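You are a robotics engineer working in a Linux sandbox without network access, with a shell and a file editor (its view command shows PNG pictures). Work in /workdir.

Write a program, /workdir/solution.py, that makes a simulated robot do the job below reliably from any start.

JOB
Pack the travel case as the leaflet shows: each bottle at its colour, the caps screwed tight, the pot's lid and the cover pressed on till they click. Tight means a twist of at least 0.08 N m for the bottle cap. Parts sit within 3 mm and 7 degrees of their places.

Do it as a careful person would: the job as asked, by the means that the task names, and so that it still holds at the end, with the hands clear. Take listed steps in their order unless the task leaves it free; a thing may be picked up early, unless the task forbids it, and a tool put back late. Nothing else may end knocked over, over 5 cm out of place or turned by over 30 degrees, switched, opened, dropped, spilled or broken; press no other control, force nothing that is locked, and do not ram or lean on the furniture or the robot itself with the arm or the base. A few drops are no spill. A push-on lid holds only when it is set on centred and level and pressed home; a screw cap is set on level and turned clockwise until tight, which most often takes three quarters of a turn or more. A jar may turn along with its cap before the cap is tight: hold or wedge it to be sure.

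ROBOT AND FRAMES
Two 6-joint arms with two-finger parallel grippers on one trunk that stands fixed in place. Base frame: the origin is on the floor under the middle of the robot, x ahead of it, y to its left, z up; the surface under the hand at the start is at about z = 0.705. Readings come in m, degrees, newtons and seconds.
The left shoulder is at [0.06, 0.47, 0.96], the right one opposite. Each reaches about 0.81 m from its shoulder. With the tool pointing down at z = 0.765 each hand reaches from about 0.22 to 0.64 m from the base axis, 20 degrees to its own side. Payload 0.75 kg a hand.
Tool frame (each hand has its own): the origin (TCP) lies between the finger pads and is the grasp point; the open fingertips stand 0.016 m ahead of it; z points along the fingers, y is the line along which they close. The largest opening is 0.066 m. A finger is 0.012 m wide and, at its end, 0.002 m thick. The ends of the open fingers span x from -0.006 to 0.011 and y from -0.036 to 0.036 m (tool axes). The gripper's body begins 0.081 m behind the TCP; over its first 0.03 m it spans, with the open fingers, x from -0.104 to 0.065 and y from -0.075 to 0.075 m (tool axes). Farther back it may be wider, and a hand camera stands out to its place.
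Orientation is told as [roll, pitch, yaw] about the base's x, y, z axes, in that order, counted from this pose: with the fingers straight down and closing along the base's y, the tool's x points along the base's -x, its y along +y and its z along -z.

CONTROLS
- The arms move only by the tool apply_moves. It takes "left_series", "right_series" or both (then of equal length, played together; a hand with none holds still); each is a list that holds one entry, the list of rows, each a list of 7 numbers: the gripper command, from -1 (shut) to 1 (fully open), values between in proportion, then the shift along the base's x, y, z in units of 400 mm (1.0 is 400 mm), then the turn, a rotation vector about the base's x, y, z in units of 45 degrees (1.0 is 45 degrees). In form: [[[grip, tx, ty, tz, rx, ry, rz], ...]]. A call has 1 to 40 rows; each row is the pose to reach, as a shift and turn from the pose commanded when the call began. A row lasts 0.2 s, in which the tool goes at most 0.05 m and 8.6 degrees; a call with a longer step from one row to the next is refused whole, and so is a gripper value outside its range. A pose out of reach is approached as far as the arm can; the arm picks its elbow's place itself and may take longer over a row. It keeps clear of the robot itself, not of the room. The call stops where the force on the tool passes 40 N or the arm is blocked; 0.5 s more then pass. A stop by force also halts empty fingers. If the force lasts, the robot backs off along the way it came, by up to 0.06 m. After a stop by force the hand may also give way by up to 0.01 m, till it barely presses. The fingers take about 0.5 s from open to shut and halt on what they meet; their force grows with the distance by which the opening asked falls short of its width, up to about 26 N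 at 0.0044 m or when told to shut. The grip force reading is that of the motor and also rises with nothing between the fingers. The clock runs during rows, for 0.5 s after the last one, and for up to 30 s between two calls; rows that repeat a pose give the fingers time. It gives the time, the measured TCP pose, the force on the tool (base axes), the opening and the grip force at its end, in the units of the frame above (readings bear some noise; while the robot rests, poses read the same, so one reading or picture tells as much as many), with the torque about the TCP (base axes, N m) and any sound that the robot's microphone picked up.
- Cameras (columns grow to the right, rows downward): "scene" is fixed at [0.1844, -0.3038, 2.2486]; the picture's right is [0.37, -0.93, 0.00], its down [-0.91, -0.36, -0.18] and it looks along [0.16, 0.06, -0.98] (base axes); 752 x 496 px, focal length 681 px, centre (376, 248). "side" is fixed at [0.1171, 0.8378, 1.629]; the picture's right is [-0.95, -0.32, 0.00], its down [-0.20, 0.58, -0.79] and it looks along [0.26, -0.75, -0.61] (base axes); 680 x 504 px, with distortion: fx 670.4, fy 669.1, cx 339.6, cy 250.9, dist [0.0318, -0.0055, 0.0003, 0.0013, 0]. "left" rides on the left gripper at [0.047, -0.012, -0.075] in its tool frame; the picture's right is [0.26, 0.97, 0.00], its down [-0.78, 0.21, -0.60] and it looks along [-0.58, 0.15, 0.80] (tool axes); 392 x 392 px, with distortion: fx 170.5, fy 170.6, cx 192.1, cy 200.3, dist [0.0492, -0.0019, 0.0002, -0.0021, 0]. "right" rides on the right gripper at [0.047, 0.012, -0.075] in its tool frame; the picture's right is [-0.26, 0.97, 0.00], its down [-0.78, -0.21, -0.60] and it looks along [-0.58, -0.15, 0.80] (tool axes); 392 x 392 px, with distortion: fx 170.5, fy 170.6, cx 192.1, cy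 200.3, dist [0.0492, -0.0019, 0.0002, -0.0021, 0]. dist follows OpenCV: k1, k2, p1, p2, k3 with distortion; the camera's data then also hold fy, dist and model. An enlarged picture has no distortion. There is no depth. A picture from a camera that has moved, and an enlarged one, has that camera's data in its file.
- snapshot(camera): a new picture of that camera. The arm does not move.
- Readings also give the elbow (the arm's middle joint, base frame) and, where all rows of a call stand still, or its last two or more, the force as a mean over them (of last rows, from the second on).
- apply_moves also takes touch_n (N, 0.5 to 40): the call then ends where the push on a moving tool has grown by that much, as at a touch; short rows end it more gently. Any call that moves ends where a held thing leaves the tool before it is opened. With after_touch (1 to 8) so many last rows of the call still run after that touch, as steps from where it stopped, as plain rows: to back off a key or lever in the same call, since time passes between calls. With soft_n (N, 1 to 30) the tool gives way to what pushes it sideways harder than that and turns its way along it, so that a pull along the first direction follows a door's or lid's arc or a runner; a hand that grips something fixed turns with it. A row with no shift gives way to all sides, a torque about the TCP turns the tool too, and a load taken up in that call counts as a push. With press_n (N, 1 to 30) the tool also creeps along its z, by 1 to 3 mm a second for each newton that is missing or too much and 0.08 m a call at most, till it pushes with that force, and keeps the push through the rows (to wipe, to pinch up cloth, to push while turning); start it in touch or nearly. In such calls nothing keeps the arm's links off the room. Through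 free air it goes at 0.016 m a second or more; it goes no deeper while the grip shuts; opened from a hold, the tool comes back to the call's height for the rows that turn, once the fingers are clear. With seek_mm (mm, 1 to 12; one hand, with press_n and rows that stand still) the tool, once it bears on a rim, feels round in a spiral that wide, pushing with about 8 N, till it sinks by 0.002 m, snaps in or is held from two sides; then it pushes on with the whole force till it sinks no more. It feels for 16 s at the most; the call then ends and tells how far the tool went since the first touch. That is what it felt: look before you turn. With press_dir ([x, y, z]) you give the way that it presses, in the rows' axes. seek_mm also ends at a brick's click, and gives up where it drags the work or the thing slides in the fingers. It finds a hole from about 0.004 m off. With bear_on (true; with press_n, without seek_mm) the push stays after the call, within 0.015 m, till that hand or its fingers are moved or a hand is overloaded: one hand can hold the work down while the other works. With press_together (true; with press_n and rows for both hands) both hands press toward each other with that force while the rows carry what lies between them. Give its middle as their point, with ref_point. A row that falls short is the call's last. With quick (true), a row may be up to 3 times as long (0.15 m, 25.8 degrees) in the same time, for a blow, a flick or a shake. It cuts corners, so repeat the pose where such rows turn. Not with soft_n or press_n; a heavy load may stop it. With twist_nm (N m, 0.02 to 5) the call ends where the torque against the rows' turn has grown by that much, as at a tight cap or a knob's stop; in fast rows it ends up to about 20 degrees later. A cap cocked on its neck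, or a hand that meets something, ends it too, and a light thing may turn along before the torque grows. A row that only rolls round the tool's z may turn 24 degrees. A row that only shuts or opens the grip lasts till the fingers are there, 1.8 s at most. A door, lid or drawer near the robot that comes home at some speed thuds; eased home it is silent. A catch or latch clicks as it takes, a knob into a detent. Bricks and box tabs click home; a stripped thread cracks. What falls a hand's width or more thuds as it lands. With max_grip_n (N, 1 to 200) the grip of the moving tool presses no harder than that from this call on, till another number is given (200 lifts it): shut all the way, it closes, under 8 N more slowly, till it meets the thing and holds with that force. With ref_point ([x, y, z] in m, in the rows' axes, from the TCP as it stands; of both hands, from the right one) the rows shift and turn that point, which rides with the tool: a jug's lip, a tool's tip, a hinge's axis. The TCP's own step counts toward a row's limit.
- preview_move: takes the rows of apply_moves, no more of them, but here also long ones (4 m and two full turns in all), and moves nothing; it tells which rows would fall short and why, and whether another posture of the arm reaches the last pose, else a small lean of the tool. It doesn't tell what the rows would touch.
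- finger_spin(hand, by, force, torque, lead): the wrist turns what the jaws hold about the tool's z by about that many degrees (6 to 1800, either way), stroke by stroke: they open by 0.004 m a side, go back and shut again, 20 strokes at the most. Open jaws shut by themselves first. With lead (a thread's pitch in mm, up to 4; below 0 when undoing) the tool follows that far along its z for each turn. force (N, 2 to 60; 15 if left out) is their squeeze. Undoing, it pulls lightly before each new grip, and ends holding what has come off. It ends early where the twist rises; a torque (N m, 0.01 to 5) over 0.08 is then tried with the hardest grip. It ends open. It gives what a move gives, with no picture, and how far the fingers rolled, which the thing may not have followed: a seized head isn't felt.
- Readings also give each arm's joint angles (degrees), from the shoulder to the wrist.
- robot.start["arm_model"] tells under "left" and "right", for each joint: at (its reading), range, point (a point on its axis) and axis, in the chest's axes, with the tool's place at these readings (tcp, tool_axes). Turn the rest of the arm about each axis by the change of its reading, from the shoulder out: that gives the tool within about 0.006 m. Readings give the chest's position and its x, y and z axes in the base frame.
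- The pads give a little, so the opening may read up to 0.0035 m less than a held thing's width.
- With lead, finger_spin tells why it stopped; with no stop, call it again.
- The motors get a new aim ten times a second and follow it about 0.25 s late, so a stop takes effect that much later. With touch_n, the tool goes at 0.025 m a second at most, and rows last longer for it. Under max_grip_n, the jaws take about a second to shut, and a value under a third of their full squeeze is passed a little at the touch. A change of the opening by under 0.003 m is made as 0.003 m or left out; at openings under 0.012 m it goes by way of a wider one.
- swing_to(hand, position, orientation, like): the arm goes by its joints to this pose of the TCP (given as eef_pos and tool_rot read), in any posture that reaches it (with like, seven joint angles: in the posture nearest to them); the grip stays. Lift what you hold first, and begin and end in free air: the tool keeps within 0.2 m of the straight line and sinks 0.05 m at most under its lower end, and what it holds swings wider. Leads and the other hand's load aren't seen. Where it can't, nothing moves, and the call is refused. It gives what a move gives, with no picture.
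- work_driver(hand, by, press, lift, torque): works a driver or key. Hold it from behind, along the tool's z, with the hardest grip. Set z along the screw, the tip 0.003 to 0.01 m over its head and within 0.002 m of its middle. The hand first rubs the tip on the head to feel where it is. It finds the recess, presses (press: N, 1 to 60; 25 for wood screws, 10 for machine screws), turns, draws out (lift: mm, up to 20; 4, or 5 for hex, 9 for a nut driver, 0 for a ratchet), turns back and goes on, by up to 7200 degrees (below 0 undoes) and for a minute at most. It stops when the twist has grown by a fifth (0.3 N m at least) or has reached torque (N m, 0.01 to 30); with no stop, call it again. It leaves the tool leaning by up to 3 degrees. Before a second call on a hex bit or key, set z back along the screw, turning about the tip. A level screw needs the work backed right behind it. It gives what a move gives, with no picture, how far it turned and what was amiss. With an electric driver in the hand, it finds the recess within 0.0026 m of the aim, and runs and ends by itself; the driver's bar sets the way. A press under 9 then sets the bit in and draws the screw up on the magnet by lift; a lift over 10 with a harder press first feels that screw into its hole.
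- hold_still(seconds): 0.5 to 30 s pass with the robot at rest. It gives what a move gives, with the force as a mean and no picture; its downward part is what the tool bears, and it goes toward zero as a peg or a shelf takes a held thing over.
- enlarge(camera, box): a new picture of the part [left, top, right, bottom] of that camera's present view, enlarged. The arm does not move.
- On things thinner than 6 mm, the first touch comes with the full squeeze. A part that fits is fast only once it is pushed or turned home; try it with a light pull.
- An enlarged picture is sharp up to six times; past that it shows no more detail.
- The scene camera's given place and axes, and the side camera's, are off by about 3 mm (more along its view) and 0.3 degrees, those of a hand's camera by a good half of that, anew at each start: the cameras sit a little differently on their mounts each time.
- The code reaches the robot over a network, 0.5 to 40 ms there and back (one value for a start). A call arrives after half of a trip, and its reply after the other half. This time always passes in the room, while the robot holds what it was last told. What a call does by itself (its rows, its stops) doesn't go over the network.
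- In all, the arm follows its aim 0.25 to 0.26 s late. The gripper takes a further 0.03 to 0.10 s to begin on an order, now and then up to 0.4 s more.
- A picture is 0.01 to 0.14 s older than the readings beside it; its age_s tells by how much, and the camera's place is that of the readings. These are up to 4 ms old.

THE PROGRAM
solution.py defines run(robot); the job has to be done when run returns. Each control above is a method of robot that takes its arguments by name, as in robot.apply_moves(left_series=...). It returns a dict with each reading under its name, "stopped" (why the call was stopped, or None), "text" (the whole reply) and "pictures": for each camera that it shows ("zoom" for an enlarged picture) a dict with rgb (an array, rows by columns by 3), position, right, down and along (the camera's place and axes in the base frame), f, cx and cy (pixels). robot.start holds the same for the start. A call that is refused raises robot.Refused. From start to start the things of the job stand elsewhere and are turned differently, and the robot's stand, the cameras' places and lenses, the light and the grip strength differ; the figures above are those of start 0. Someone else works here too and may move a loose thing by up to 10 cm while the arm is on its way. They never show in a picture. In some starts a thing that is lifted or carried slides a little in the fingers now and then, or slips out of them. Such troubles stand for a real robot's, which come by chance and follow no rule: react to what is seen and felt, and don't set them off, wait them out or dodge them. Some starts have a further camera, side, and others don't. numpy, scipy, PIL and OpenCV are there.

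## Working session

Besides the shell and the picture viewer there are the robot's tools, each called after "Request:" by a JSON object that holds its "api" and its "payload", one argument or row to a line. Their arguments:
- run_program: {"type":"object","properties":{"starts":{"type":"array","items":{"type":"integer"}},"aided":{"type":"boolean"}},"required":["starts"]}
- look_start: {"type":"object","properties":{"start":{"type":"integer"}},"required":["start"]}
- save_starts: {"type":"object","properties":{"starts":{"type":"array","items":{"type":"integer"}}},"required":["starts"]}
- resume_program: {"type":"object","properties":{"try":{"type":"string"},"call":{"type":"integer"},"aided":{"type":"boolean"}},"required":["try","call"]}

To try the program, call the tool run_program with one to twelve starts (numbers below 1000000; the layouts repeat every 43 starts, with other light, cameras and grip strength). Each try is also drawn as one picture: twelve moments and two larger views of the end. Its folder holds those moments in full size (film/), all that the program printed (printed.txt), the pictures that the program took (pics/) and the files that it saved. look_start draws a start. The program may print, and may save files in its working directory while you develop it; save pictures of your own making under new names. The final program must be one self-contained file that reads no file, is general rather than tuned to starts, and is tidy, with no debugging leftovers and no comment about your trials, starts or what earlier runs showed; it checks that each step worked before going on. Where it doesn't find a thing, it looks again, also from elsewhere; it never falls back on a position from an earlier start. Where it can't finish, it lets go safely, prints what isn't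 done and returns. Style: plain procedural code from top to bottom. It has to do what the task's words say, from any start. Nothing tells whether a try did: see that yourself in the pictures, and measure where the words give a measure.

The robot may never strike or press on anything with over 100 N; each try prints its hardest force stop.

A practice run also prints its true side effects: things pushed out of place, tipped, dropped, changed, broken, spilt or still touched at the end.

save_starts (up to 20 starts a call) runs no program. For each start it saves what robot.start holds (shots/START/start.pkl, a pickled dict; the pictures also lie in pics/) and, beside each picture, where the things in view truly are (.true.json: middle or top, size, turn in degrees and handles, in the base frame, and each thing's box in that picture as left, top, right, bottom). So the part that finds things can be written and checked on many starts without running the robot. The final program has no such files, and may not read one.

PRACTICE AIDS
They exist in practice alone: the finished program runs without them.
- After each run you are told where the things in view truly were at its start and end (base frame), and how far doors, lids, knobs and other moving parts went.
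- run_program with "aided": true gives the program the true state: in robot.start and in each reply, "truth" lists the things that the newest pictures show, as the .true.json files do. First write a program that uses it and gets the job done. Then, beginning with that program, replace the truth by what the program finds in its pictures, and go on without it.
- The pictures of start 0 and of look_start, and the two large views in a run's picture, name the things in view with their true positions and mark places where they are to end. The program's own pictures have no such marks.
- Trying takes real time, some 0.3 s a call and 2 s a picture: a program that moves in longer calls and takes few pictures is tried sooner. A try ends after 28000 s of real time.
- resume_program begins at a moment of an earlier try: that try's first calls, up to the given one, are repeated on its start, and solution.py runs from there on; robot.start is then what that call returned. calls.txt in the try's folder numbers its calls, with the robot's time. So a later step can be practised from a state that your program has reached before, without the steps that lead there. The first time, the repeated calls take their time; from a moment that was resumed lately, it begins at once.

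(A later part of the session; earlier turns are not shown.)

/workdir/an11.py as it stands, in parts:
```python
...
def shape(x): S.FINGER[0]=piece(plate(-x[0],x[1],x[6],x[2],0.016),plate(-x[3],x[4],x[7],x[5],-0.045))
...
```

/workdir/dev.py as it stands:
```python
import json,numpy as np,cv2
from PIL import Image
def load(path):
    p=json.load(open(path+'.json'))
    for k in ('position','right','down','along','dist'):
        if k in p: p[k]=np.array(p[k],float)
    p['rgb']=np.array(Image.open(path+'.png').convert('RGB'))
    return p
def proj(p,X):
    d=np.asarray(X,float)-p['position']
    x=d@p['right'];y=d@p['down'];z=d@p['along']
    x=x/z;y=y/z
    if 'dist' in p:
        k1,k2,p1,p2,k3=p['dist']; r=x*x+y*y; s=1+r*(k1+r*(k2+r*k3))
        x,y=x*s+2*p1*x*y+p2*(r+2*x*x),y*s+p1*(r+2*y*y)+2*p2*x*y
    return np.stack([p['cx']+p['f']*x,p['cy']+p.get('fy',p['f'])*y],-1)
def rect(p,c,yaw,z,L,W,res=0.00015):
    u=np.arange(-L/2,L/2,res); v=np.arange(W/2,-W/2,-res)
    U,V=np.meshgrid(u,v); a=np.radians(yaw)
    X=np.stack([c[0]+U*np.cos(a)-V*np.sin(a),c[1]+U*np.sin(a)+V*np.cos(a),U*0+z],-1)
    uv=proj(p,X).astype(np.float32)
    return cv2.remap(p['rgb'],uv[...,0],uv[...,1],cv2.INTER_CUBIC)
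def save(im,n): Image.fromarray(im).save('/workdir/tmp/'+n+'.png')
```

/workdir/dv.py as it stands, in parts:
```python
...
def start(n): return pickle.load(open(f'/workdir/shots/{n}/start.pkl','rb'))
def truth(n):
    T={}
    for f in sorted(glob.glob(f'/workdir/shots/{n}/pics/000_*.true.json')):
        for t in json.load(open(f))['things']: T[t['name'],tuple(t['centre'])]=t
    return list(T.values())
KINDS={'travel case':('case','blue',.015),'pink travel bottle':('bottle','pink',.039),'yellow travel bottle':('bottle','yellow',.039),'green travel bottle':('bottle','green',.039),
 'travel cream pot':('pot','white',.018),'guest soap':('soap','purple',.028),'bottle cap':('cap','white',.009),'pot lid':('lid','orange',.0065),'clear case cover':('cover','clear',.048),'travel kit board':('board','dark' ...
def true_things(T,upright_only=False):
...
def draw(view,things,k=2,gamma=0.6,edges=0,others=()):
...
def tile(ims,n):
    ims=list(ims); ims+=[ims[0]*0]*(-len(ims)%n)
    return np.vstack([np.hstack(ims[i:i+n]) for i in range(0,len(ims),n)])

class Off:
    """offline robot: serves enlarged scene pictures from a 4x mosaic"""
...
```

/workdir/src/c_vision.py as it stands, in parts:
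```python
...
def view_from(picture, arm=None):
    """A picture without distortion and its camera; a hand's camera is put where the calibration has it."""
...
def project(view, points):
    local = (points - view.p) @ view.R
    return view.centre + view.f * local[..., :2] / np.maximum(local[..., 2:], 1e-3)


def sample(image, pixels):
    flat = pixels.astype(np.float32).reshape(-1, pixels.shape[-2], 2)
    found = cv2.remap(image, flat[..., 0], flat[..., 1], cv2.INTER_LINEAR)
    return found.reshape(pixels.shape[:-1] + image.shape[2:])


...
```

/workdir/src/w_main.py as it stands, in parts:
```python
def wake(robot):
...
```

```bash
cd /workdir && cat src/f_calib.py src/g_find.py src/w_main.py src/x_dev.py dv.py tsurvey.py ov.py
```

```text
# ---------------------------------------------------------------- calibrating the arms
# arm.error holds six joint offsets, the shift of the arm against the map and that of its camera on the hand.

ERROR_SPREAD = np.diag(np.r_[np.radians([1, 1, 1, 2.5, 2.5, 2.5]), 0.01, 0.01, 0.001] ** 2)


def calibrate_mount(arm, views):
    """Finds where the camera sits on the hand from the outlines of the fingers."""
    shifts = []
    for view in views:
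        mount_camera(view)
        p, R = tool(arm, view.q)
        fit = align([view], view.fingers, p, spread_of([0.002, 0.002, 0.003], 0.01, R), (16, 10, 6, 3, 2))
        if fit.fitting > 0.5 * fit.in_view:
            shifts.append(fit.twist[:3] @ R)
    if shifts:
        arm.error[9:] -= np.mean(shifts, axis=0)
    return len(shifts) == len(views)


def rough_turn(view, things, pivot):
    """The turn of the map about the pivot that best matches its colours and the board's rim to the view."""
    angles = np.radians(np.arange(-7.5, 7.6, 1.5))
    turns = np.stack(np.meshgrid(angles, angles, angles), -1).reshape(-1, 3)
    matrices = turn(turns).transpose(0, 2, 1)
    score = np.zeros(len(turns))
    for thing in things:
        points, _ = contour(view, placed(thing, thing.pieces[0].corners))
        if thing.kind == "board":
            corners = placed(thing, plate(-0.26, 0.26, -0.16, 0.16, 0))
            points = np.linspace(corners, np.roll(corners, 1, 0), 20).reshape(-1, 3)
            points = points[in_sight(view, points, view.fingers, 0.008)]
            light = cv2.GaussianBlur(np.log(view.image.sum(2) + 12), (0, 0), 1.5)
            if len(points):
                inner, outer = (sample(light, project(view, (thing.p + k * (points - thing.p) - pivot) @ matrices + pivot))
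                                for k in (0.96, 1.04))
                score += np.clip(2 * (outer - inner), 0, 1).sum(1)
        elif thing.colour in HUES:
            points = (0.7 * points + 0.3 * points.mean(0))[::3]
            points = points[in_sight(view, points, view.fingers, 0.008)]
            chart = cv2.GaussianBlur(likeness(view.image, thing.colour), (0, 0), 2.5)
            if len(points):
                score += sample(chart, project(view, (points - pivot) @ matrices + pivot)).sum(1)
    return turns[score.argmax()]


def calibrate_joints(arm, view, things):
    """Improves the joint offsets by one view of the mapped things (a Kalman step)."""
    mount_camera(view)
    p, _, J, _ = chain(arm, view.q + arm.error[:6])
    p, effect = p + arm.error[6:9], -np.c_[J, np.eye(6, 3)]
    spread = effect @ arm.spread @ effect.T + spread_of(0.0007, 0.25)
    rough = np.zeros(6)
    if np.trace(spread[3:, 3:]) > np.radians(2) ** 2:
        rough[3:] = rough_turn(view, things, view.p)
        rough[:3] = np.cross(rough[3:], p - view.p)
    fit = align([view], things, p, spread, (8, 5, 3, 2), start=rough)
    if fit.fitting < max(60, 0.4 * fit.in_view):
        return False
    gain = arm.spread @ effect.T @ np.linalg.inv(spread)
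    arm.error[:9] += gain @ fit.twist
    arm.spread = arm.spread - gain @ (spread - np.linalg.inv(fit.information)) @ gain.T
    return True



def look_down(arm, place, yaw, lean=0.0, height=0.95):
    """Takes the hand over a place, or as near to it as it reaches, its camera facing along the yaw."""
    out = (place - arm.shoulder) * [1, 1, 0]
    p = (arm.shoulder + out * min(1, 0.54 / norm(out))) * [1, 1, 0] + height * UP
    q = joints(arm, p, about(2, yaw) @ about(1, lean) @ DOWN)
    if q is None or room_at(arm, q) < 0.03:
        return False
    travel(arm, q)
    return True


def calibrate(arm):
    """Looks at the board from several sides until the hand's true pose is known."""
    board, good = world.things["board"], 0
    for x, y, yaw, lean in ((-0.1, 0.12, 0, 0), (-0.06, 0, 70, 0), (0, 0.16, -80, 10), (0.08, 0.08, -160, 0),
                            (-0.12, 0.02, -30, -12), (0, 0.1, 30, 0), (-0.05, 0.1, -110, 0), (0, 0, 0, 10)):
        if not look_down(arm, board.p + [x, y * arm.side, 0], np.radians(yaw) * arm.side, np.radians(lean), 0.95):
            continue
        if not arm.mount_known:
            views = []
            for opening in (0.03, FULL_OPEN):
                set_opening(arm, opening)
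                p, R = tool(arm)
                views.append(close_up(arm.name, p + plate(-0.02, 0.02, -0.048, 0.048, 0) @ R.T))
            arm.mount_known = calibrate_mount(arm, views)
        things = [thing for thing in world.things.values() if thing.kind not in ("cover", "leaflet", "deck")]
        good += arm.mount_known and calibrate_joints(arm, snapshot(arm.name), things)
        if good == 5:
            break
    if good < 3:
        raise Trouble(f"the {arm.name} arm could not be calibrated")


# ---------------------------------------------------------------- finding things

LEVEL, ON_SIDE, ON_FACE, OVERTURNED = np.eye(3), about(0, np.pi / 2), about(1, np.pi / 2), about(1, np.pi)
ROUND = ("bottle", "cap", "pot", "lid")
ASKEW = about(1, 0.4)
RESTS = {"bottle": [LEVEL, ON_FACE], "cap": [LEVEL, ASKEW, ON_FACE], "pot": [LEVEL, ON_FACE, OVERTURNED],
         "lid": [LEVEL, ON_FACE], "soap": [LEVEL, ON_SIDE, ON_FACE], "cover": [LEVEL, ON_SIDE]}
KIT = {"case": ("case", "blue"), "board": ("board", "dark"), "leaflet": ("leaflet", "white"), "cover": ("cover", "clear"),
       "pink": ("bottle", "pink"), "yellow": ("bottle", "yellow"), "green": ("bottle", "green"),
       "soap": ("soap", "purple"), "lid": ("lid", "orange"), "pot": ("pot", "white"),
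       "cap 1": ("cap", "white"), "cap 2": ("cap", "white"), "cap 3": ("cap", "white")}
TABLE = np.array([0.5, 0, TABLE_Z]), np.array([0.33, 0.55])    # middle and half size of the searched area


DEBUG = False


def grid(half, gap):
    x, y = (np.arange(-(size // gap), size // gap + 0.5) * gap for size in np.broadcast_to(half, 2))
    return np.stack(np.meshgrid(x, y, 0), -1).reshape(-1, 3)


def over_board(points, margin=0.0):
    board = world.things.get("board")
    return board is None or (abs((points - board.p) @ board.R)[..., :2] < np.array([0.26, 0.16]) - margin).all(-1)


def mark(thing):
    """The point by which a thing is searched: its middle, or the cover's handle."""
    return placed(thing, np.array([0, 0, 0.089])) if thing.kind == "cover" else middle(thing)


def grounded(thing):
    """The thing raised or lowered so that it lies on the board or the table."""
    if thing.kind == "board":
        return moved(thing, np.r_[thing.p[:2], BOARD_Z], thing.R)
    points = placed(thing, np.vstack([part.corners for part in thing.pieces]))
    floor = BOARD_Z if over_board(middle(thing)) and thing.kind != "leaflet" else TABLE_Z
    return moved(thing, thing.p + (floor - points[:, 2].min()) * UP, thing.R)


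def stood(thing, R, place):
    thing = moved(thing, np.zeros(3), R)
    return grounded(moved(thing, place - mark(thing), R))


def scan(view, thing, shifts, gap):
    """How well the thing's outline suits the view at each shift, give or take the gap."""
    total, count = np.zeros(len(shifts)), 0
    gap = gap * view.f / norm(thing.p - view.p)
    for corners, colour in outlines(thing):
        points, normals = contour(view, corners)
        points, normals = points[::len(points) // 32 + 1], normals[::len(points) // 32 + 1]
        pixels = project(view, points)
        depth = np.minimum(gap, 0.8 * ((pixels - pixels.mean(0)) * normals).sum(1))[:, None]
        pixels = project(view, points + shifts[:, None])
        inner, outer = sample(view.image, pixels - depth * normals), sample(view.image, pixels + gap * normals)
        contrast = norm(inner - outer) / (norm(inner + outer) / 2 + 20)
        weight = np.ptp(corners, axis=0).max() ** 0.5
        total += weight * (contrast / (contrast + 0.1) * edge_likeness(inner, outer, colour)).mean(1)
        count += weight
    return total / count


def promise(view, thing, scale):
    """A chart of the view that is over 0.25 where the thing's mark may lie. Scale: pixels to the metre."""
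    def blurred(chart, metres):
        return cv2.GaussianBlur(chart, (0, 0), metres * scale)

    logs = np.log(view.image + 8)
    if thing.colour in HUES:
        return blurred(likeness(view.image, thing.colour), 0.012 if thing.kind == "case" else 0.003)
    if thing.kind == "cover":
        return 6 * (blurred(logs[..., 2] - logs[..., 0], 0.003) - blurred(logs[..., 2] - logs[..., 0], 0.012))
    if thing.kind == "board":
        return np.ones_like(logs[..., 0])
    detail = abs(blurred(logs[..., 1], 0.001) - blurred(logs[..., 1], 0.003))
    return 25 * blurred(np.minimum(detail, 0.04), 0.008) * likeness(blurred(view.image, 0.003), "white")


def guesses(view, thing, others, area):
    """Resting poses of the thing that suit the view, with their scores, and the spacing of those tried."""
    size = np.ptp(corners_of(moved(thing, thing.p, LEVEL)), axis=0).max()
    gap = max(0.0035, size / 42)
    chart = promise(view, thing, view.f / norm(area[0] - view.p))
    blockers = [t for t in [*others, *view.fingers] if t.kind in ("deck", "leaflet", "finger")]
    found = []
    for cell in area[0] + grid(area[1] + 13 * gap, 27 * gap):
        for rest in RESTS.get(thing.kind, [LEVEL]):
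            shifts = grid(13.5 * gap, gap)
            marks = mark(stood(thing, rest, cell)) + shifts
            keep = in_sight(view, marks, blockers) & (sample(chart, project(view, marks)) > 0.25)
            for other in others if thing.kind != "board" else ():
                keep[keep] = distance(other, marks[keep]) > 0.002
            shifts = shifts[keep]
            upright = thing.kind in ROUND and abs(rest[2, 2]) > 0.99
            halves = (0,) if upright or thing.kind in ("board", "soap") else (0, np.pi)
            for half in halves if len(shifts) else ():
                yaws = [0] if upright else half + np.linspace(0, np.pi, int(size / gap), endpoint=False)
                scores = np.array([scan(view, stood(thing, about(2, yaw) @ rest, cell), shifts, gap) for yaw in yaws])
                i, j = np.unravel_index(scores.argmax(), scores.shape)
                found.append((scores[i, j], stood(thing, about(2, yaws[i]) @ rest, cell + shifts[j])))
    return sorted(found, key=lambda pair: -pair[0]), gap


def fit_resting(view, thing, doubt, others):
    """Fits a thing that lies flat; lets it lean or lie higher only if that fits clearly better."""
    size = np.ptp(corners_of(thing), axis=0).max()
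    yaw = 0.01 if thing.kind in ROUND and abs(thing.R[2, 2]) > 0.999 else np.degrees(2 * doubt / size)
    flat, share = refit(view, thing, spread_of([doubt, doubt, 0.0003], [0.01, 0.01, yaw]), doubt, others)
    if share < 0.8 and not thing.packed and thing.kind not in ("board", "case", "leaflet"):
        free, better = refit(view, flat, spread_of([0.003, 0.003, 0.002], np.degrees(0.005 / size)), 0.003, others)
        if better > share + 0.15:
            return free, better - 0.1
    return flat, share


def search(camera, view, thing, others, area=TABLE):
    """Searches a view for a thing and checks the best guesses in enlarged pictures. Gives it or None."""
    found, gap = guesses(view, thing, others, area)
    best, best_score, best_share = None, 0, 0.5
    for score, guess in found[:8]:
        if score < max(0.12, 0.7 * best_score):
            break
        close = close_up(camera, corners_of(guess, 3 * gap))
        if close:
            guess, share = fit_resting(close, guess, 1.5 * gap, others)
            share -= 0.08 * (guess.R[2, 2] < 0.7 and thing.kind != "cover")
            if DEBUG: print('   ', thing.kind, '%.2f %.2f' % (score, share), middle(guess), guess.R[2, 2].round(2))
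            if share > best_share:
                best, best_score, best_share = guess, score, share
    return best

def wake(robot):
    world.robot, world.things = robot, {"deck": new_thing("deck", None, [0, 0, 0.835], LEVEL)}
    world.arms = {name: Record(name=name, side=side, shoulder=np.array([0.06, 0.47 * side, 0.96]),
                               signs=np.array([-side, 1, 1, -side, 1, -side]), error=np.zeros(12),
                               spread=ERROR_SPREAD, mount_known=False, opening=FULL_OPEN, held=None)
                  for name, side in (("left", 1), ("right", -1))}
    take_reading(robot.start)
    world.cameras = {name: view_from(picture, world.arms.get(name)) for name, picture in robot.start["pictures"].items()}
    for arm in world.arms.values():
        lose_track(arm)

import pickle
np.set_printoptions(precision=1,suppress=True,linewidth=190)
KINDS={'travel case':('case','blue',.015),'pink travel bottle':('bottle','pink',.039),'yellow travel bottle':('bottle','yellow',.039),'green travel bottle':('bottle','green',.039),
 'travel cream pot':('pot','white',.018),'guest soap':('soap','purple',.028),'bottle cap':('cap','white',.009),'pot lid':('lid','orange',.0065),'clear case cover':('cover','clear',.048),'travel kit board':('board','dark',-.003),'travel case leaflet':('leaflet','clear',.133)}
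LOG=open('log.txt','w')
def log(*a): print(*a,file=LOG,flush=True)
def dump(name,view,things,others=()):
    pickle.dump((Record(**{**vars(view),'image':view.image.astype(np.uint8)}),things,others),open('v%02d_%s.pkl'%(getattr(dump,'n',0)+1,name),'wb'))
    k=2 if view.image.shape[1]<400 else 1
    im=cv2.resize((255*(view.image/255)**0.6).astype(np.uint8),None,fx=k,fy=k,interpolation=cv2.INTER_CUBIC)
    for t in things:
        for corners,col in outlines(t):
            P,N=contour(view,corners); ok=in_sight(view,P,[b for b in [*things,*others,*view.fingers] if b is not t and b.kind not in('board','case')])
            if ok.any():
                for u,o in zip(project(view,P[ok]),find_edges(view,P[ok],N[ok],col,3)): cv2.circle(im,tuple(((u+.5)*k-.5).round().astype(int)),k-1,(0,255,0) if abs(o)<1.2 else (255,0,0),-1)
    cv2.putText(im,name,(5,20),0,0.7,(255,255,0),2); dump.n=getattr(dump,'n',0)+1; cv2.imwrite('d%02d_%s.jpg'%(dump.n,name),im[...,::-1])
def state(arm,tag):
    r=world.reading; p,R=tool(arm); h=arm.name
    print(arm.side,*arm.command,*arm.q,*r[h+'_wrist_force'],*r[h+'_moment'],file=open('k.txt','a'))
    extra={k:v for k,v in r.items() if not k.startswith(('left','right','chest','time','pictures','truth','text','stops so','stopped in')) and v}
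    log('%-10s'%tag,'t%.0f'%r['time_s'],'z%.1f'%((p[2]-BOARD_Z)*1000),'miss',miss(arm)[:3]*1000,np.degrees(miss(arm)[3:]),'F',np.array(r[h+'_wrist_force']).round().astype(int),'Mz',r[h+'_moment'][2],'w%.1f'%(arm.width*1000),'g%.0f'%r[h+'_grip_force'],extra or '')
def aided_map(robot):
    r=robot.snapshot(camera='scene'); view=view_from(r['pictures']['scene']); n=0
    for t in robot.start['truth']:
        if t['name'] not in KINDS: continue
        k,c,h=KINDS[t['name']]; R=about(2,np.radians(t['yaw']))
        if t['tilt']>60: R=R@about(0,np.pi/2)
        name=c if k=='bottle' else k
        if k=='cap': n+=1; name='cap%d'%n
        world.things[name]=new_thing(k,c,np.array(t['centre'])-R[:,2]*h,R)
    T=[t for t in world.things.values() if t.kind not in('cover','leaflet')]; b=world.things['board'].p
    fit=align([view],T,b,spread_of([.015,.015,1e-5],[.001,.001,1]),(8,5,3,2))
    for k,t in world.things.items(): world.things[k]=shifted(t,fit.twist,b)
    for k,t in world.things.items():
        if k=='leaflet': continue
        v=close_up('scene',corners_of(t,0.01)); t2,share=refit(v,t,spread_of([.005,.005,1e-5],[.001,.001,2 if k in('board','case','soap','cover') else .001]),0.004,others_than(t))
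        log(k,(t2.p-t.p)*1000,round(share,2)); t.p,t.R=t2.p,t2.R
class Counted:
    def __init__(s,robot,n=0): s.r,s.n,s.start,s.Refused=robot,n,robot.start,robot.Refused
    def __getattr__(s,k):
        f=getattr(s.r,k)
        def g(**kw):
            s.n+=1; return f(**kw)
        return g
def save_state(tag=''):
    pickle.dump({k:v for k,v in vars(world).items() if k!='robot'},open('state_%d.pkl'%world.robot.n,'wb')); log('STATE',tag,world.robot.n)
def restore(robot,run,n):
    import glob
    d=pickle.load(open(glob.glob('/workdir/runs/%03d_*/state_%d.pkl'%(run,n))[0],'rb'))
    vars(world).update(d); world.robot=Counted(robot,n); take_reading(robot.start)
    for t in world.things.values(): t.pieces=SHAPES[t.kind]
def look_at(arm,t,tag,spin=.001,doubt=0.005,margin=0.012):
    v=close_up(arm.name,corners_of(t,margin)); oth=others_than(t,arm.held)+([held_pose(arm)] if arm.held else [])
    t2,share=refit(v,t,spread_of([.008,.008,.0005],[.05,.05,spin]),doubt,oth)
    log('look',tag,(t2.p-t.p)*1000,'%.1f'%np.degrees(turn_between(t.R,t2.R)[2]),round(share,2)); t.p,t.R=t2.p,t2.R; dump(tag,v,[t],oth)
def look_held(arm,tag):
    t=held_pose(arm); p,R=tool(arm); v=close_up(arm.name,corners_of(t,0.006))
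    t2,share=refit(v,t,spread_of([.003,.001,.003],[3,5,.001],R),0.004,[])
    log('held',tag,'was',arm.hold[0]*1000,'now',(t2.p-p)@R*1000,'axis',np.degrees(t2.R[:,2]@R)[:2],round(share,2)); arm.hold=((t2.p-p)@R,R.T@t2.R); dump(tag,v,[t2])
def orient(yaw,lean): return about(2,np.radians(yaw))@about(1,np.radians(lean))@DOWN
def pick(arm,t,height,R,opening,up,tag,spin=.001):
    set_opening(arm,opening); R0=t.R.copy()
    travel(arm,joints(arm,t.p+(height+up)*UP,R)); look_at(arm,t,tag,spin)
    R=about(2,turn_between(R0,t.R)[2])@R
    glide(arm,t.p+(height+up*0.7)*UP,R); glide(arm,t.p+height*UP,R); settle(arm); state(arm,'at')
    set_opening(arm,0); state(arm,'shut'); p,R=tool(arm); arm.held=t; arm.hold=((t.p-p)@R*[1,0,1],R.T@t.R); look_held(arm,tag+'_shut')
    rise(arm,up); state(arm,'lifted'); look_held(arm,tag+'_up')
def tool_for(arm,p,R,exact=None):
    if exact is not None: R=exact@arm.hold[1].T
    ax=R@arm.hold[1][:,2]; R=turn(np.cross(ax,UP))@R
    return p-R@arm.hold[0],R
def let_go(arm,opening,up):
    t=held_pose(arm); arm.held.p,arm.held.R=t.p,t.R; arm.held=None; set_opening(arm,opening); state(arm,'open'); rise(arm,up)
def seat(colour,z): return placed(world.things['case'],np.array([PLACES[colour],0,z]))
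def unload(a):
    p,R=tool(a); g=tool(a,a.goal); a.push=np.zeros(6); glide(a,g[0]*[1,1,0]+[0,0,p[2]],g[1],0.004); state(a,'eased')
"""development helpers"""
import pickle,json,glob,numpy as np,cv2,time,sys
import core as S
from core import *
from dev import save
np.set_printoptions(precision=2,suppress=True,linewidth=190)
class Fake:
    def __init__(s,start): s.start=start
def start(n): return pickle.load(open(f'/workdir/shots/{n}/start.pkl','rb'))
def truth(n):
    T={}
    for f in sorted(glob.glob(f'/workdir/shots/{n}/pics/000_*.true.json')):
        for t in json.load(open(f))['things']: T[t['name'],tuple(t['centre'])]=t
    return list(T.values())
KINDS={'travel case':('case','blue',.015),'pink travel bottle':('bottle','pink',.039),'yellow travel bottle':('bottle','yellow',.039),'green travel bottle':('bottle','green',.039),
 'travel cream pot':('pot','white',.018),'guest soap':('soap','purple',.028),'bottle cap':('cap','white',.009),'pot lid':('lid','orange',.0065),'clear case cover':('cover','clear',.048),'travel kit board':('board','dark',-.003),'travel case leaflet':('leaflet','white',.133)}
def true_things(T,upright_only=False):
    out=[]
    for t in T:
        if t['name'] not in KINDS: continue
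        k,c,h=KINDS[t['name']]; R=about(2,np.radians(t['yaw']))
        if t['tilt']>60:
            if upright_only: continue
            R=R@about(0,np.pi/2)
        out.append(new_thing(k,c,np.array(t['centre'])-R[:,2]*h,R))
    return out
def draw(view,things,k=2,gamma=0.6,edges=0,others=()):
    im=cv2.resize((255*(view.image/255)**gamma).astype(np.uint8),None,fx=k,fy=k,interpolation=cv2.INTER_CUBIC)
    for t in things:
        for corners,col in outlines(t):
            P,N=contour(view,corners); ok=in_sight(view,P,[] if t.kind=='finger' else [b for b in [*things,*others,*view.fingers] if b is not t and b.kind not in('board','case')])
            if not ok.any(): continue
            P,N=P[ok],N[ok]; uv=project(view,P); off=find_edges(view,P,N,col,edges) if edges else np.zeros(len(P))
            for u,o in zip(uv,off): cv2.circle(im,tuple(((u+.5)*k-.5).round().astype(int)),1 if k>1 else 0,(0,255,0) if abs(o)<1.2 else (255,0,0),-1)
    return im
def tile(ims,n):
    ims=list(ims); ims+=[ims[0]*0]*(-len(ims)%n)
    return np.vstack([np.hstack(ims[i:i+n]) for i in range(0,len(ims),n)])

class Off:
    """offline robot: serves enlarged scene pictures from a 4x mosaic"""
    def __init__(s,n):
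        s.start,s.m=pickle.load(open(f'/workdir/runs/021_start{n}/mosaic.pkl','rb')); s.n=0; s.big={}
        for cam,(pic,tiles) in s.m.items():
            v=view_from(pic); H,W=v.image.shape[:2]; big=cv2.resize(v.image,None,fx=4,fy=4,interpolation=cv2.INTER_CUBIC)
            for t in tiles:
                u=view_from(t); K=np.array([[u.f,0,u.centre[0]],[0,u.f,u.centre[1]],[0,0,1]]); K2=np.array([[4*v.f,0,4*v.centre[0]+1.5],[0,4*v.f,4*v.centre[1]+1.5],[0,0,1]])
                Hm=K2@v.R.T@u.R@np.linalg.inv(K); im=cv2.warpPerspective(u.image,Hm,(4*W,4*H),flags=cv2.INTER_CUBIC); m=cv2.warpPerspective(np.ones(u.image.shape[:2],np.float32),Hm,(4*W,4*H))
                m=cv2.erode(m,np.ones((5,5)))>.99; big[m]=im[m]
            s.big[cam]=big.clip(0,255),v
    def snapshot(s,camera): return {'pictures':{camera:s.m[camera][0]}}
    def enlarge(s,camera,box):
        s.n+=1; p=s.m[camera][0]; big,v=s.big[camera]; H,W=v.image.shape[:2]; k=min(4,W/(box[2]-box[0]))
        im=big[4*box[1]:4*box[3],4*box[0]:4*box[2]]; w,h=round(im.shape[1]*k/4),round(im.shape[0]*k/4); k=w/(box[2]-box[0]); im=cv2.resize(im,None,fx=k/4,fy=k/4,interpolation=cv2.INTER_AREA); c=(v.centre+.5-box[:2])*k
        return {'pictures':{'zoom':dict(rgb=im,f=v.f*k,cx=c[0],cy=c[1],**{k:p[k] for k in('position','right','down','along')})}}
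from dv import *
ims=[]
if sys.argv[1]=='-v': S.DEBUG=True; sys.argv.pop(1)
for n in map(int,sys.argv[1:]):
    R=Off(n); wake(R); TT=true_things(truth(n%43)); t0=time.time(); out=[]
    view=close_up('scene',TABLE[0]+plate(-.33,.33,-.75,.55,0))
    for name,(k,c) in KIT.items():
        if k=='board' and 'case' not in world.things: continue
        t=search('scene',view,new_thing(k,c,[0,0,0],LEVEL),list(world.things.values()),(world.things['case'].p,0.0) if k=='board' else (world.things['board'].p+[0,-.5,0],0) if k=='leaflet' else TABLE)
        if t is None: out.append(name+':NONE'); continue
        world.things[name]=t; C=[u for u in TT if (u.kind,u.colour)==(k,c)]
        if not C: out.append(name+':?'); continue
        u=min(C,key=lambda u:norm(middle(u)-middle(t))); d=middle(t)-middle(u)
        if k=='case': d0=d
        if norm((d-d0)[:2])>.004 or (abs(u.R[2,2]-t.R[2,2])>.02): out.append('%s:%.0fmm/%.0f'%(name,norm((d-d0)[:2])*1000,np.degrees(np.arccos(np.clip(u.R[:,2]@t.R[:,2],-1,1)))))
        if k=='case' and u.R[:,0]@t.R[:,0]<.99: out.append('caseyaw')
    print(n,'%.0fs'%(time.time()-t0),R.n,out,flush=True)
    ims.append(cv2.resize(draw(view,list(world.things.values())[1:],2),(640,430),interpolation=cv2.INTER_AREA))
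save(tile(ims,3),'a')
import sys,glob,cv2,numpy as np
run=sorted(glob.glob(f'runs/{int(sys.argv[1]):03d}_*'))[0]
n=int(sys.argv[2]); size=int(sys.argv[3]); fs=[]
for pat in sys.argv[4:]: fs+=sorted(glob.glob(f'{run}/{pat}'))
ims=[]
for f in fs:
    im=cv2.imread(f); k=size/max(im.shape[:2]); im=cv2.resize(im,None,fx=k,fy=k,interpolation=cv2.INTER_AREA); c=np.zeros((size,size,3),np.uint8); c[:im.shape[0],:im.shape[1]]=im; ims.append(c)
ims+=[ims[0]*0]*(-len(ims)%n)
cv2.imwrite('tmp/a.png',np.vstack([np.hstack(ims[i:i+n]) for i in range(0,len(ims),n)])); print([f.split('/')[-1] for f in fs])
```

```bash
cd /workdir && cat src/x_exp4.py src/x_exp5.py src/x_exp6.py src/x_exp7.py src/x_exp8.py src/x_mosaic.py; ls runs; cat tab.py
```

```text
def run(robot):
    wake(robot); L,Rr=world.arms['left'],world.arms['right']; T=world.things
    for a in (L,Rr): park(a)
    aided_map(robot)
    for a in (Rr,L):
        calibrate(a); log(a.name,np.degrees(a.error[:6]),a.error[6:]*1000,world.reading['time_s'])
        if a is Rr: park(a)
    save_state(); a=L
    for c in ('pink','yellow','green'):
        pick(a,T[c],0.058,-90,0.055,0.06,c)
        travel(a,joints(a,*tool_for(a,seat(c,0.06),-90))); look_held(a,c+'_over'); look_at(a,T['case'],'case',1)
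        glide(a,*tool_for(a,seat(c,0.035),-90)); settle(a,ahead=0.05); state(a,'over')
        for z in (0.027,0.019,0.011,0.005,0.0,-0.005):
            glide(a,*tool_for(a,seat(c,z),-90),0.004); state(a,'z%d'%(z*1000))
        log('foot',(held_pose(a).p-seat(c,0))*1000); let_go(a,0.042,0.06); look_at(a,T[c],c+'_in')
    save_state()
    pick(a,T['cap2'],0.019,-45,0.045,0.05,'cap')
    travel(a,joints(a,*tool_for(a,T['pink'].p+0.10*UP,-45))); look_held(a,'cap_over'); look_at(a,T['pink'],'neck')
    glide(a,*tool_for(a,T['pink'].p+0.083*UP,-45)); settle(a,ahead=0.015); state(a,'over')
    for z in (0.078,0.074,0.070,0.066,0.062):
        glide(a,*tool_for(a,T['pink'].p+z*UP,-45),0.004); state(a,'z%d'%(z*1000))
    log('foot',(held_pose(a).p-T['pink'].p)*1000); look_held(a,'cap_on'); save_state()
    p,R=tool(a,a.goal)
    for k in range(12):
        glide(a,p-0.0002*k*UP,about(2,-np.radians(15*(k+1)))@R); state(a,'turn%d'%k)
    look_held(a,'cap_turned'); let_go(a,0.034,0.05); look_at(a,T['pink'],'end'); save_state()
def spin(a,deg,step,tag):
    for k in range(int(abs(deg)/step)):
        q=a.goal+[0,0,0,0,0,np.sign(deg)*np.radians(step)]
        if abs(q[5])>np.radians(168): break
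        follow(a,[q]); state(a,'%s%d'%(tag,np.degrees(a.q[5])))
        if abs(world.reading['left_moment'][2])>0.35 or abs(a.q[5]-a.goal[5])>0.05: break
def run(robot):
    restore(robot,16,186); L=a=world.arms['left']; T=world.things
    log(np.degrees(a.q))
    for k in range(2):
        p,R=tool(a); g=tool(a,a.goal); glide(a,g[0]*[1,1,0]+[0,0,p[2]],g[1],0.004); state(a,'eased')
        set_opening(a,0.033); state(a,'open'); q=a.goal.copy(); q[5]=np.radians(-160); follow(a,[q]); settle(a); state(a,'back'); dump('b',snapshot('left'),[])
        set_opening(a,0); state(a,'shut'); rise(a,-0.012,0.004); state(a,'pressed')
        spin(a,320,10,'t'); dump('c',snapshot('left'),[]); save_state()
        break
def run(robot):
    restore(robot,17,236); L=a=world.arms['left']; Rr=world.arms['right']; T=world.things
    unload(a); let_go(a,0.033,0.05); park(a)
    v=close_up('scene',corners_of(T['case'],0.01)); a=Rr
    R=orient(-90,15)
    pick(a,T['pot'],0.026,R,0.06,0.07,'pot')
    travel(a,joints(a,*tool_for(a,seat('orange',0.06),R))); look_held(a,'pot_over'); look_at(a,T['case'],'case',1,0.008)
    glide(a,*tool_for(a,seat('orange',0.035),R)); settle(a,ahead=0.02); state(a,'over')
    for z in (0.030,0.026,0.022,0.018,0.014,0.010):
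        glide(a,*tool_for(a,seat('orange',z),R),0.004); state(a,'z%d'%(z*1000))
        if miss(a)[2]<-0.005: break
    log('foot',(held_pose(a).p-seat('orange',0))*1000); unload(a); let_go(a,0.05,0.07); look_at(a,T['pot'],'pot_in'); save_state()
    pick(a,T['lid'],0.018,R,0.06,0.07,'lid'); P=T['pot']
    travel(a,joints(a,*tool_for(a,P.p+0.06*UP,R))); look_held(a,'lid_over'); look_at(a,P,'pot')
    glide(a,*tool_for(a,P.p+0.041*UP,R)); settle(a,ahead=0.015); state(a,'over')
    for z in (0.036,0.032,0.028,0.024):
        glide(a,*tool_for(a,P.p+z*UP,R),0.004); state(a,'z%d'%(z*1000))
        if miss(a)[2]<-0.003: break
    log('foot',(held_pose(a).p-P.p)*1000); save_state()
    for f in (4,8,12,16,20,25):
        set_push(a,-f*UP,0.4); state(a,'push%d'%f)
    look_held(a,'lid_pressed'); log('foot',(held_pose(a).p-P.p)*1000); log(world.reading['text'])
    unload(a); let_go(a,0.05,0.07); look_at(a,T['lid'],'lid_on'); save_state()
def run(robot):
    restore(robot,18,312); L=world.arms['left']; a=world.arms['right']; T=world.things
    yaw=lambda t: np.degrees(np.arctan2(t.R[1,0],t.R[0,0]))
    pick(a,T['soap'],0.055,orient(yaw(T['soap']),15),0.055,0.07,'soap',2); C=T['case']; R=orient(-90,15)
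    travel(a,joints(a,*tool_for(a,seat('purple',0.06),R,C.R))); look_held(a,'soap_over'); look_at(a,C,'case',1,0.005)
    glide(a,*tool_for(a,seat('purple',0.035),R,C.R)); settle(a,ahead=0.05); state(a,'over')
    for z in (0.030,0.026,0.022,0.016,0.010,0.004,0,-0.004):
        glide(a,*tool_for(a,seat('purple',z),R,C.R),0.004); state(a,'z%d'%(z*1000))
        if miss(a)[2]<-0.006: break
    log('foot',(held_pose(a).p-seat('purple',0))*1000); unload(a); let_go(a,0.05,0.07); look_at(a,T['soap'],'soap_in',2); save_state()
    V=T['cover']; pick(a,V,0.103,orient(yaw(V),20),0.04,0.04,'cover',1); save_state()
    travel(a,joints(a,*tool_for(a,C.p+0.11*UP,R,C.R))); look_held(a,'cover_over'); look_at(a,C,'case',1,0.005); save_state()
    glide(a,*tool_for(a,C.p+0.04*UP,R,C.R)); look_held(a,'cover_low'); glide(a,*tool_for(a,C.p+0.036*UP,R,C.R)); settle(a,ahead=0.09,tilt=0.005); state(a,'over'); dump('scene',close_up('scene',corners_of(held_pose(a),0.02)),[]); dump('side',close_up('side',corners_of(held_pose(a),0.02)),[]);save_state()
    for z in (0.032,0.028,0.024,0.020,0.016):
        glide(a,*tool_for(a,C.p+z*UP,R,C.R),0.004); state(a,'z%d'%(z*1000))
        if miss(a)[2]<-0.004: break
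    log('foot',(held_pose(a).p-C.p)*1000); save_state()
    for f in (2,4,6,8,10,12):
        set_push(a,-f*UP,0.4); state(a,'push%d'%f)
    look_held(a,'cover_pressed'); log('foot',(held_pose(a).p-C.p)*1000)
    for j in range(6):
        for d in (1,-1):
            c=command_for(a,a.goal)-a.push/2; c[j]+=d*np.radians([2,0.7,1,2,2,3][j]); play(a,[c]); state(a,'j%d'%j)
    unload(a); let_go(a,0.04,0.05); look_at(a,V,'cover_on',1); dump('side',close_up('side',corners_of(V,0.02)),[]); save_state()
def views_of(a,name,dist,specs):
    t=world.things[name]; n=0
    for yaw,lean in specs:
        R=orient(yaw,lean); cam=world.cameras[a.name]; along=R@cam.mount[1][:,2]; dn=R@cam.mount[1][:,1]
        d=along-0.25*dn; d/=norm(d)
        p=middle(t)-dist*d-R@cam.mount[0]; q=joints(a,p,R)
        if q is None or room_at(a,q)<0.015: continue
        try: travel(a,q)
        except Trouble as e: log(e); continue
        dump(name,close_up(a.name,corners_of(t,0.006)),[]); n+=1
    log(name,n)
def run(robot):
    restore(robot,15,46); L=world.arms['left']; Rr=world.arms['right']; T=world.things
    S=[(-90,0),(-90,-30),(-20,-25),(30,0),(-160,20),(-140,-20)]
    for name,d in (('green',0.15),('cap2',0.13),('pot',0.14),('case',0.19)): views_of(L,name,d,S)
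    park(L)
    S=[(90,0),(90,-30),(20,-25),(-30,0),(160,20),(140,-20),(0,-35)]
    for name,d in (('lid',0.13),('soap',0.14),('cover',0.19)): views_of(Rr,name,d,S)
    park(Rr)
import pickle
def run(robot):
    wake(robot)
    for a in world.arms.values(): park(a)
    out={}
    for cam in ('scene','side'):
        if cam not in world.cameras: continue
        pic=robot.snapshot(camera=cam)['pictures'][cam]; v=view_from(pic); H,W=v.image.shape[:2]
        px=np.clip(project(v,TABLE[0]+np.vstack([plate(-.33,.25,-.5,.5,z) for z in (0,.1)])),0,[W,H]); lo,hi=px.min(0),px.max(0); w,h=W//4,H//4; tiles=[]
        if cam=='scene':
          for x in np.linspace(lo[0],max(lo[0],hi[0]-w),int((hi[0]-lo[0])/(w-6))+1):
            for y in np.linspace(lo[1],max(lo[1],hi[1]-h),int((hi[1]-lo[1])/(h-6))+1):
                x0,y0=int(min(x,W-w)),int(min(y,H-h)); tiles.append(robot.enlarge(camera=cam,box=[x0,y0,x0+w,y0+h])['pictures']['zoom'])
        out[cam]=(pic,tiles)
    pickle.dump((robot.start,out),open('mosaic.pkl','wb'))
002_start0
004_start0
005_start0
005_start5
006_start0
006_start14
006_start16
006_start6
007_start23
007_start29
008_start12
008_start3
008_start5
008_start9
009_start5
010_start5
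011_start5
012_start3
012_start5
013_start5
014_start5
015_start5
016_start5
017_start5
018_start5
019_start5
020_start5
021_start43
021_start44
021_start46
021_start49
021_start54
021_start62
021_start63
021_start67
021_start69
021_start71
import json,glob,pickle,sys,numpy as np
for s in range(20):
    d=pickle.load(open(f'shots/{s}/start.pkl','rb'))
    T={}
    L=[]
    for f in glob.glob(f'shots/{s}/pics/*.true.json'):
        for t in json.load(open(f))['things']:
            k=(t['name'],tuple(t['centre']))
            if k not in T: T[k]=t
    print('--',s,list(d['pictures']), d['left_eef_pos'],d['right_eef_pos'],d['chest position'], d['pictures']['scene']['position'], d['pictures']['scene']['f'], d['pictures']['scene']['rgb'].shape)
    for k,t in sorted(T.items()):
        print('   ',t['name'],t['centre'],t.get('size'),t.get('yaw'),t.get('tilt'),t.get('foot_top_z'))
```

View /workdir/start0/pics/000_scene.png

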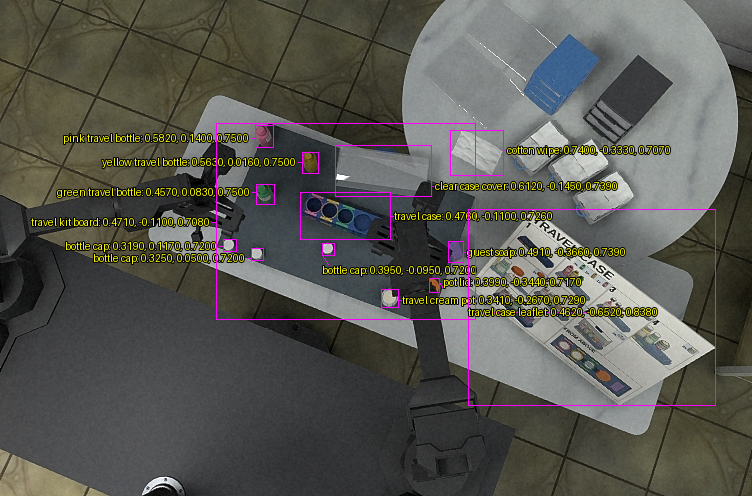

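```bash
cd /workdir && git add -A >/dev/null 2>&1; git commit -qm "core" 2>&1 | tail -1; cat > tab2.py <<'E'
from dv import *
for n in range(30):
    T=truth(n); d={}
    for t in T: d.setdefault(t['name'],[]).append(t)
    b=d['travel kit board'][0]; c=d['travel case'][0]; v=d.get('clear case cover',[None])[0]
    s='%2d B(%.0f,%.0f,%.0f) C(%.0f,%.0f,%.0f)'%(n,b['centre'][0]*1e3,b['centre'][1]*1e3,b['yaw'],c['centre'][0]*1e3,c['centre'][1]*1e3,c['yaw'])
    if v: s+=' V(%.0f,%.0f,%.0f y%.0f t%.0f)'%(*(np.array(v['centre'])*1e3),v['yaw'],v['tilt'])
    for k in d:
        if k in KINDS and KINDS[k][0] in('bottle','cap','pot','lid','soap'):
            for t in d[k]:
                if t['tilt']>3: s+=' %s:%.0f(%.0f,%.0f)'%(KINDS[k][1][:3] if KINDS[k][0]=='bottle' else KINDS[k][0],t['tilt'],t['centre'][0]*1e3,t['centre'][1]*1e3)
    print(s,'side' if 'side' in start(n)['pictures'] else '')
E
OMP_NUM_THREADS=1 python3 tab2.py
```

```text
bash: line 96: git: command not found
 0 B(471,-110,-89) C(476,-110,-89) V(612,-145,739 y103 t90) side
 1 B(405,-70,-90) C(410,-70,-90) V(508,-245,739 y-98 t90) pin:90(518,254) gre:90(443,249) side
 2 B(405,-70,-90) C(419,-97,77) V(523,-205,759 y-90 t0) side
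 3 B(469,-33,-90) C(474,-33,-90) V(594,-97,739 y-72 t90) cap:22(448,233) side
 4 B(468,-116,-91) C(473,-116,-91) V(613,-220,739 y-82 t90) cap:23(330,152) side
 5 B(404,55,-92) C(409,54,-92) V(517,-85,759 y-92 t0) side
 6 B(354,-186,-90) C(359,-186,-90) V(489,-226,739 y85 t90) side
 7 B(451,-20,-89) C(456,-20,-89) V(593,-159,739 y-55 t90) pin:90(508,305) side
 8 B(461,-172,-88) C(459,-142,-2) V(614,-298,739 y95 t90) side
 9 B(455,-120,-90) C(417,-124,167) V(593,-221,739 y95 t90) side
10 B(453,-27,-91) C(458,-27,-91) V(567,-68,739 y103 t90) pin:90(533,288) gre:90(482,287) side
11 B(459,-31,-90) C(413,-35,-19) V(620,-152,739 y98 t98) side
12 B(402,-84,-90) C(407,-84,-90) V(546,-104,739 y126 t90) side
13 B(497,-64,-92) C(488,-86,-95) V(638,-179,739 y-64 t90) side
14 B(405,-70,-90) C(410,-70,-90) V(560,-218,739 y132 t90) side
15 B(471,-57,-88) C(476,-57,-88) V(602,-91,739 y83 t90) cap:28(303,60) side
16 B(395,-37,-91) C(400,-37,-91) V(536,-90,739 y82 t90) side
17 B(464,-2,-90) C(416,11,1) V(611,-85,739 y-64 t90) side
18 B(405,-70,-90) C(410,-70,-90) V(536,-180,739 y-54 t90) side
19 B(456,-76,-93) C(461,-76,-93) V(551,-221,739 y80 t90) cap:25(301,103) cap:20(425,195) side
20 B(453,-69,-91) C(401,-120,161) V(553,-257,739 y169 t90) gre:90(497,251) cap:17(360,203) side
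21 B(444,-32,-92) C(427,-51,-82) V(558,-171,759 y-92 t0) gre:90(400,290) side
22 B(455,-20,-90) C(465,25,-1) V(612,-171,739 y-23 t90) cap:22(298,241) side
23 B(461,32,-89) C(454,-13,104) V(581,-102,759 y-89 t0) side
24 B(405,-70,-90) C(410,-70,-90) V(580,-142,738 y-8 t90) side
25 B(455,-20,-90) C(490,6,-173) V(573,-155,759 y-90 t0) pin:90(526,297) side
26 B(355,-170,-90) C(360,-170,-90) V(515,-293,739 y-7 t90) pin:90(419,150) side
27 B(403,-34,-89) C(408,-34,-89) V(543,-125,739 y-86 t90) gre:90(441,277) side
28 B(405,30,-90) C(410,30,-90) V(584,-94,738 y26 t91) pin:90(445,354) cap:27(240,216) side
29 B(419,-83,-90) C(424,-83,-90) V(577,-129,739 y155 t90) side
```

```bash
cd /workdir && cat > mont2.py <<'E'
from dv import *
ims=[]
for n in map(int,sys.argv[1:]):
    st=start(n); v=view_from(st['pictures']['scene'])
    g=np.stack(np.meshgrid(np.linspace(.42,-.62,520),np.linspace(.78,.16,310)),-1); P=np.dstack([g[...,1],g[...,0],np.full(g.shape[:2],.73)])
    im=(255*(sample(v.image,project(v,P))/255)**.7).astype(np.uint8).copy(); cv2.putText(im,str(n),(5,20),0,.7,(255,255,0),2); ims.append(im)
save(tile(ims,3),'a')
E
OMP_NUM_THREADS=1 python3 mont2.py 0 1 3 4 6 7 8 9 10 13 15 25
```

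```text
(no output)
```

View /workdir/tmp/a.png

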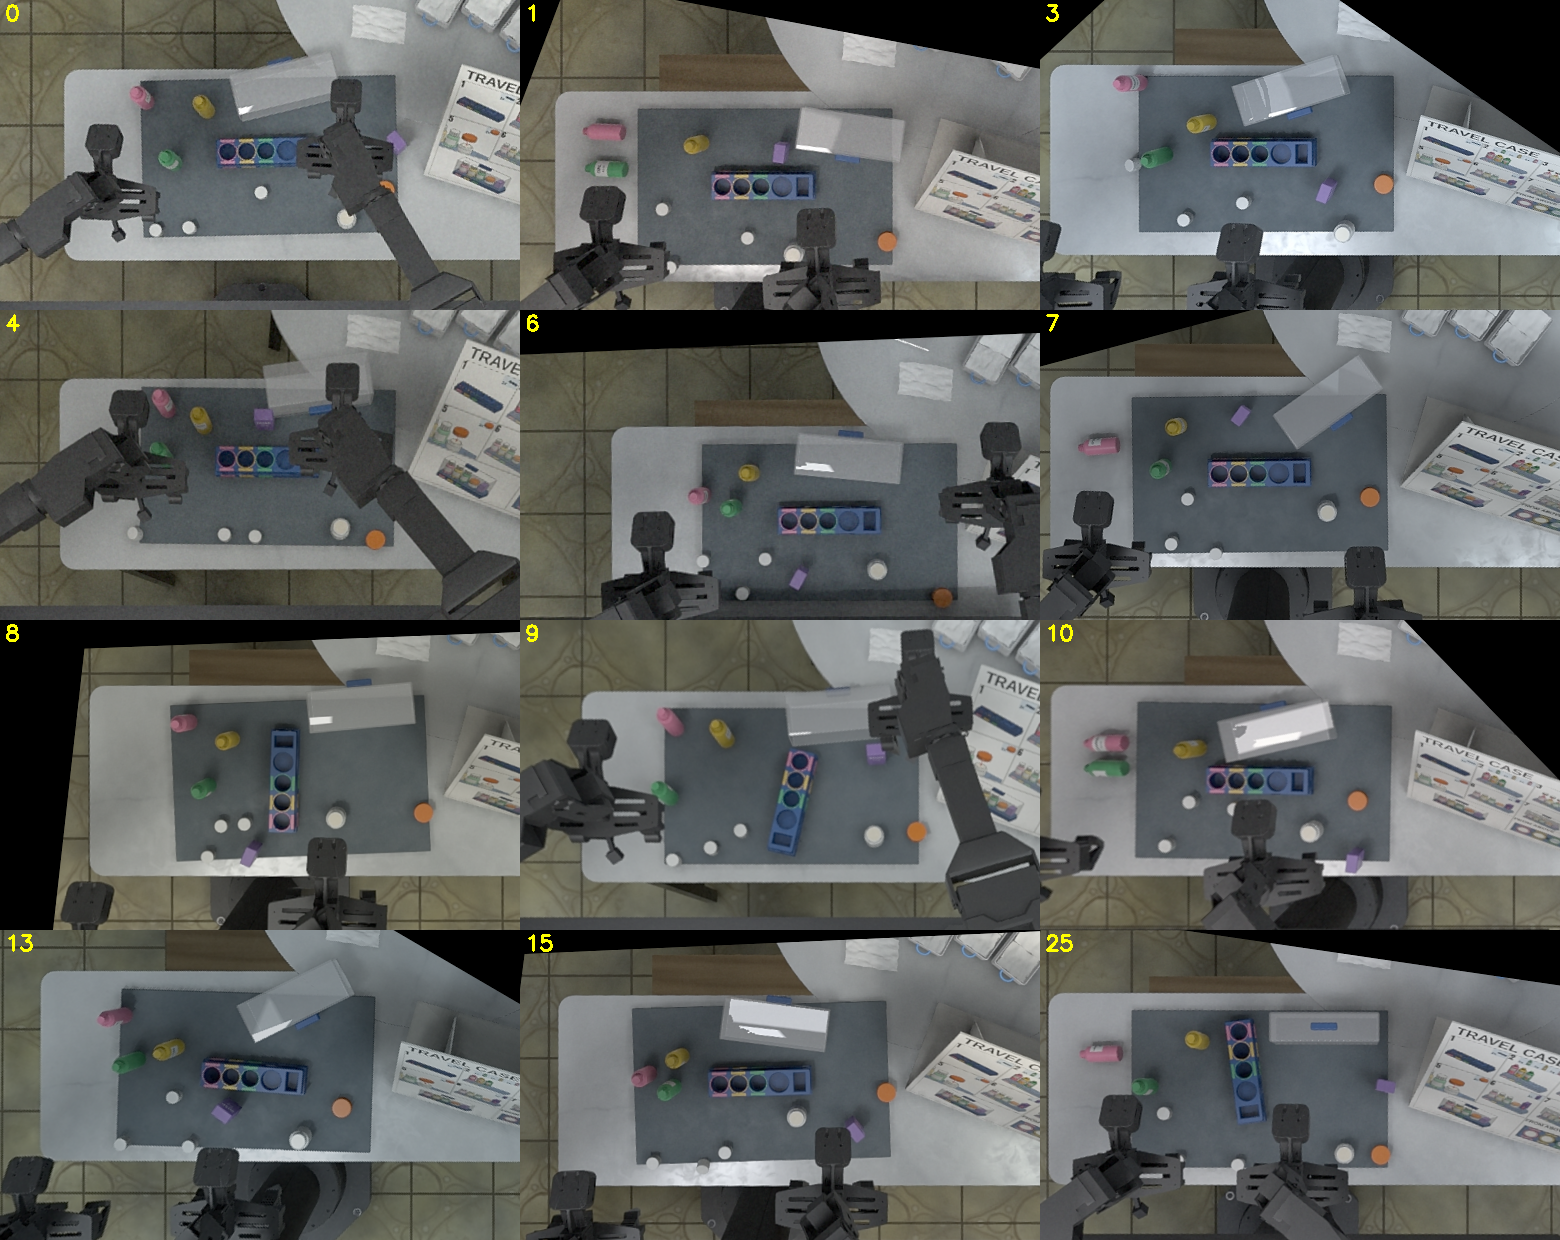

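```bash
cd /workdir && mkdir -p bak && cp -r src bak/src_ctx3 && cat > tleaf.py <<'E'
from dv import *
ims=[]
for n in (43,44,46,49,54,62,63,67,69,71):
    R=Off(n); wake(R); T=truth(n%43); TT=true_things(T)
    v=view_from(R.m['scene'][0]); L=[t for t in TT if t.kind=='leaflet']
    lt=[t for t in T if 'leaflet' in t['name']][0]; b=[t for t in T if 'board' in t['name']][0]
    print(n,np.array(lt['centre'])-b['centre'],lt['yaw'],lt['tilt'],lt['size'],b['yaw'])
    im=draw(v,L,1,gamma=1); ims.append(cv2.resize(im,(640,430),interpolation=cv2.INTER_AREA))
save(tile(ims[:9],3),'a')
E
OMP_NUM_THREADS=1 python3 tleaf.py
```

```text
43 [-0.01 -0.54  0.13] -107.0 0 [0.42, 0.193, 0.265] -89.0Traceback (most recent call last):
  File "/workdir/tleaf.py", line 6, in <module>
    lt=[t for t in T if 'leaflet' in t['name']][0]; b=[t for t in T if 'board' in t['name']][0]
       ~~~~~~~~~~~~~~~~~~~~~~~~~~~~~~~~~~~~~~~~^^^
IndexError: list index out of range
```

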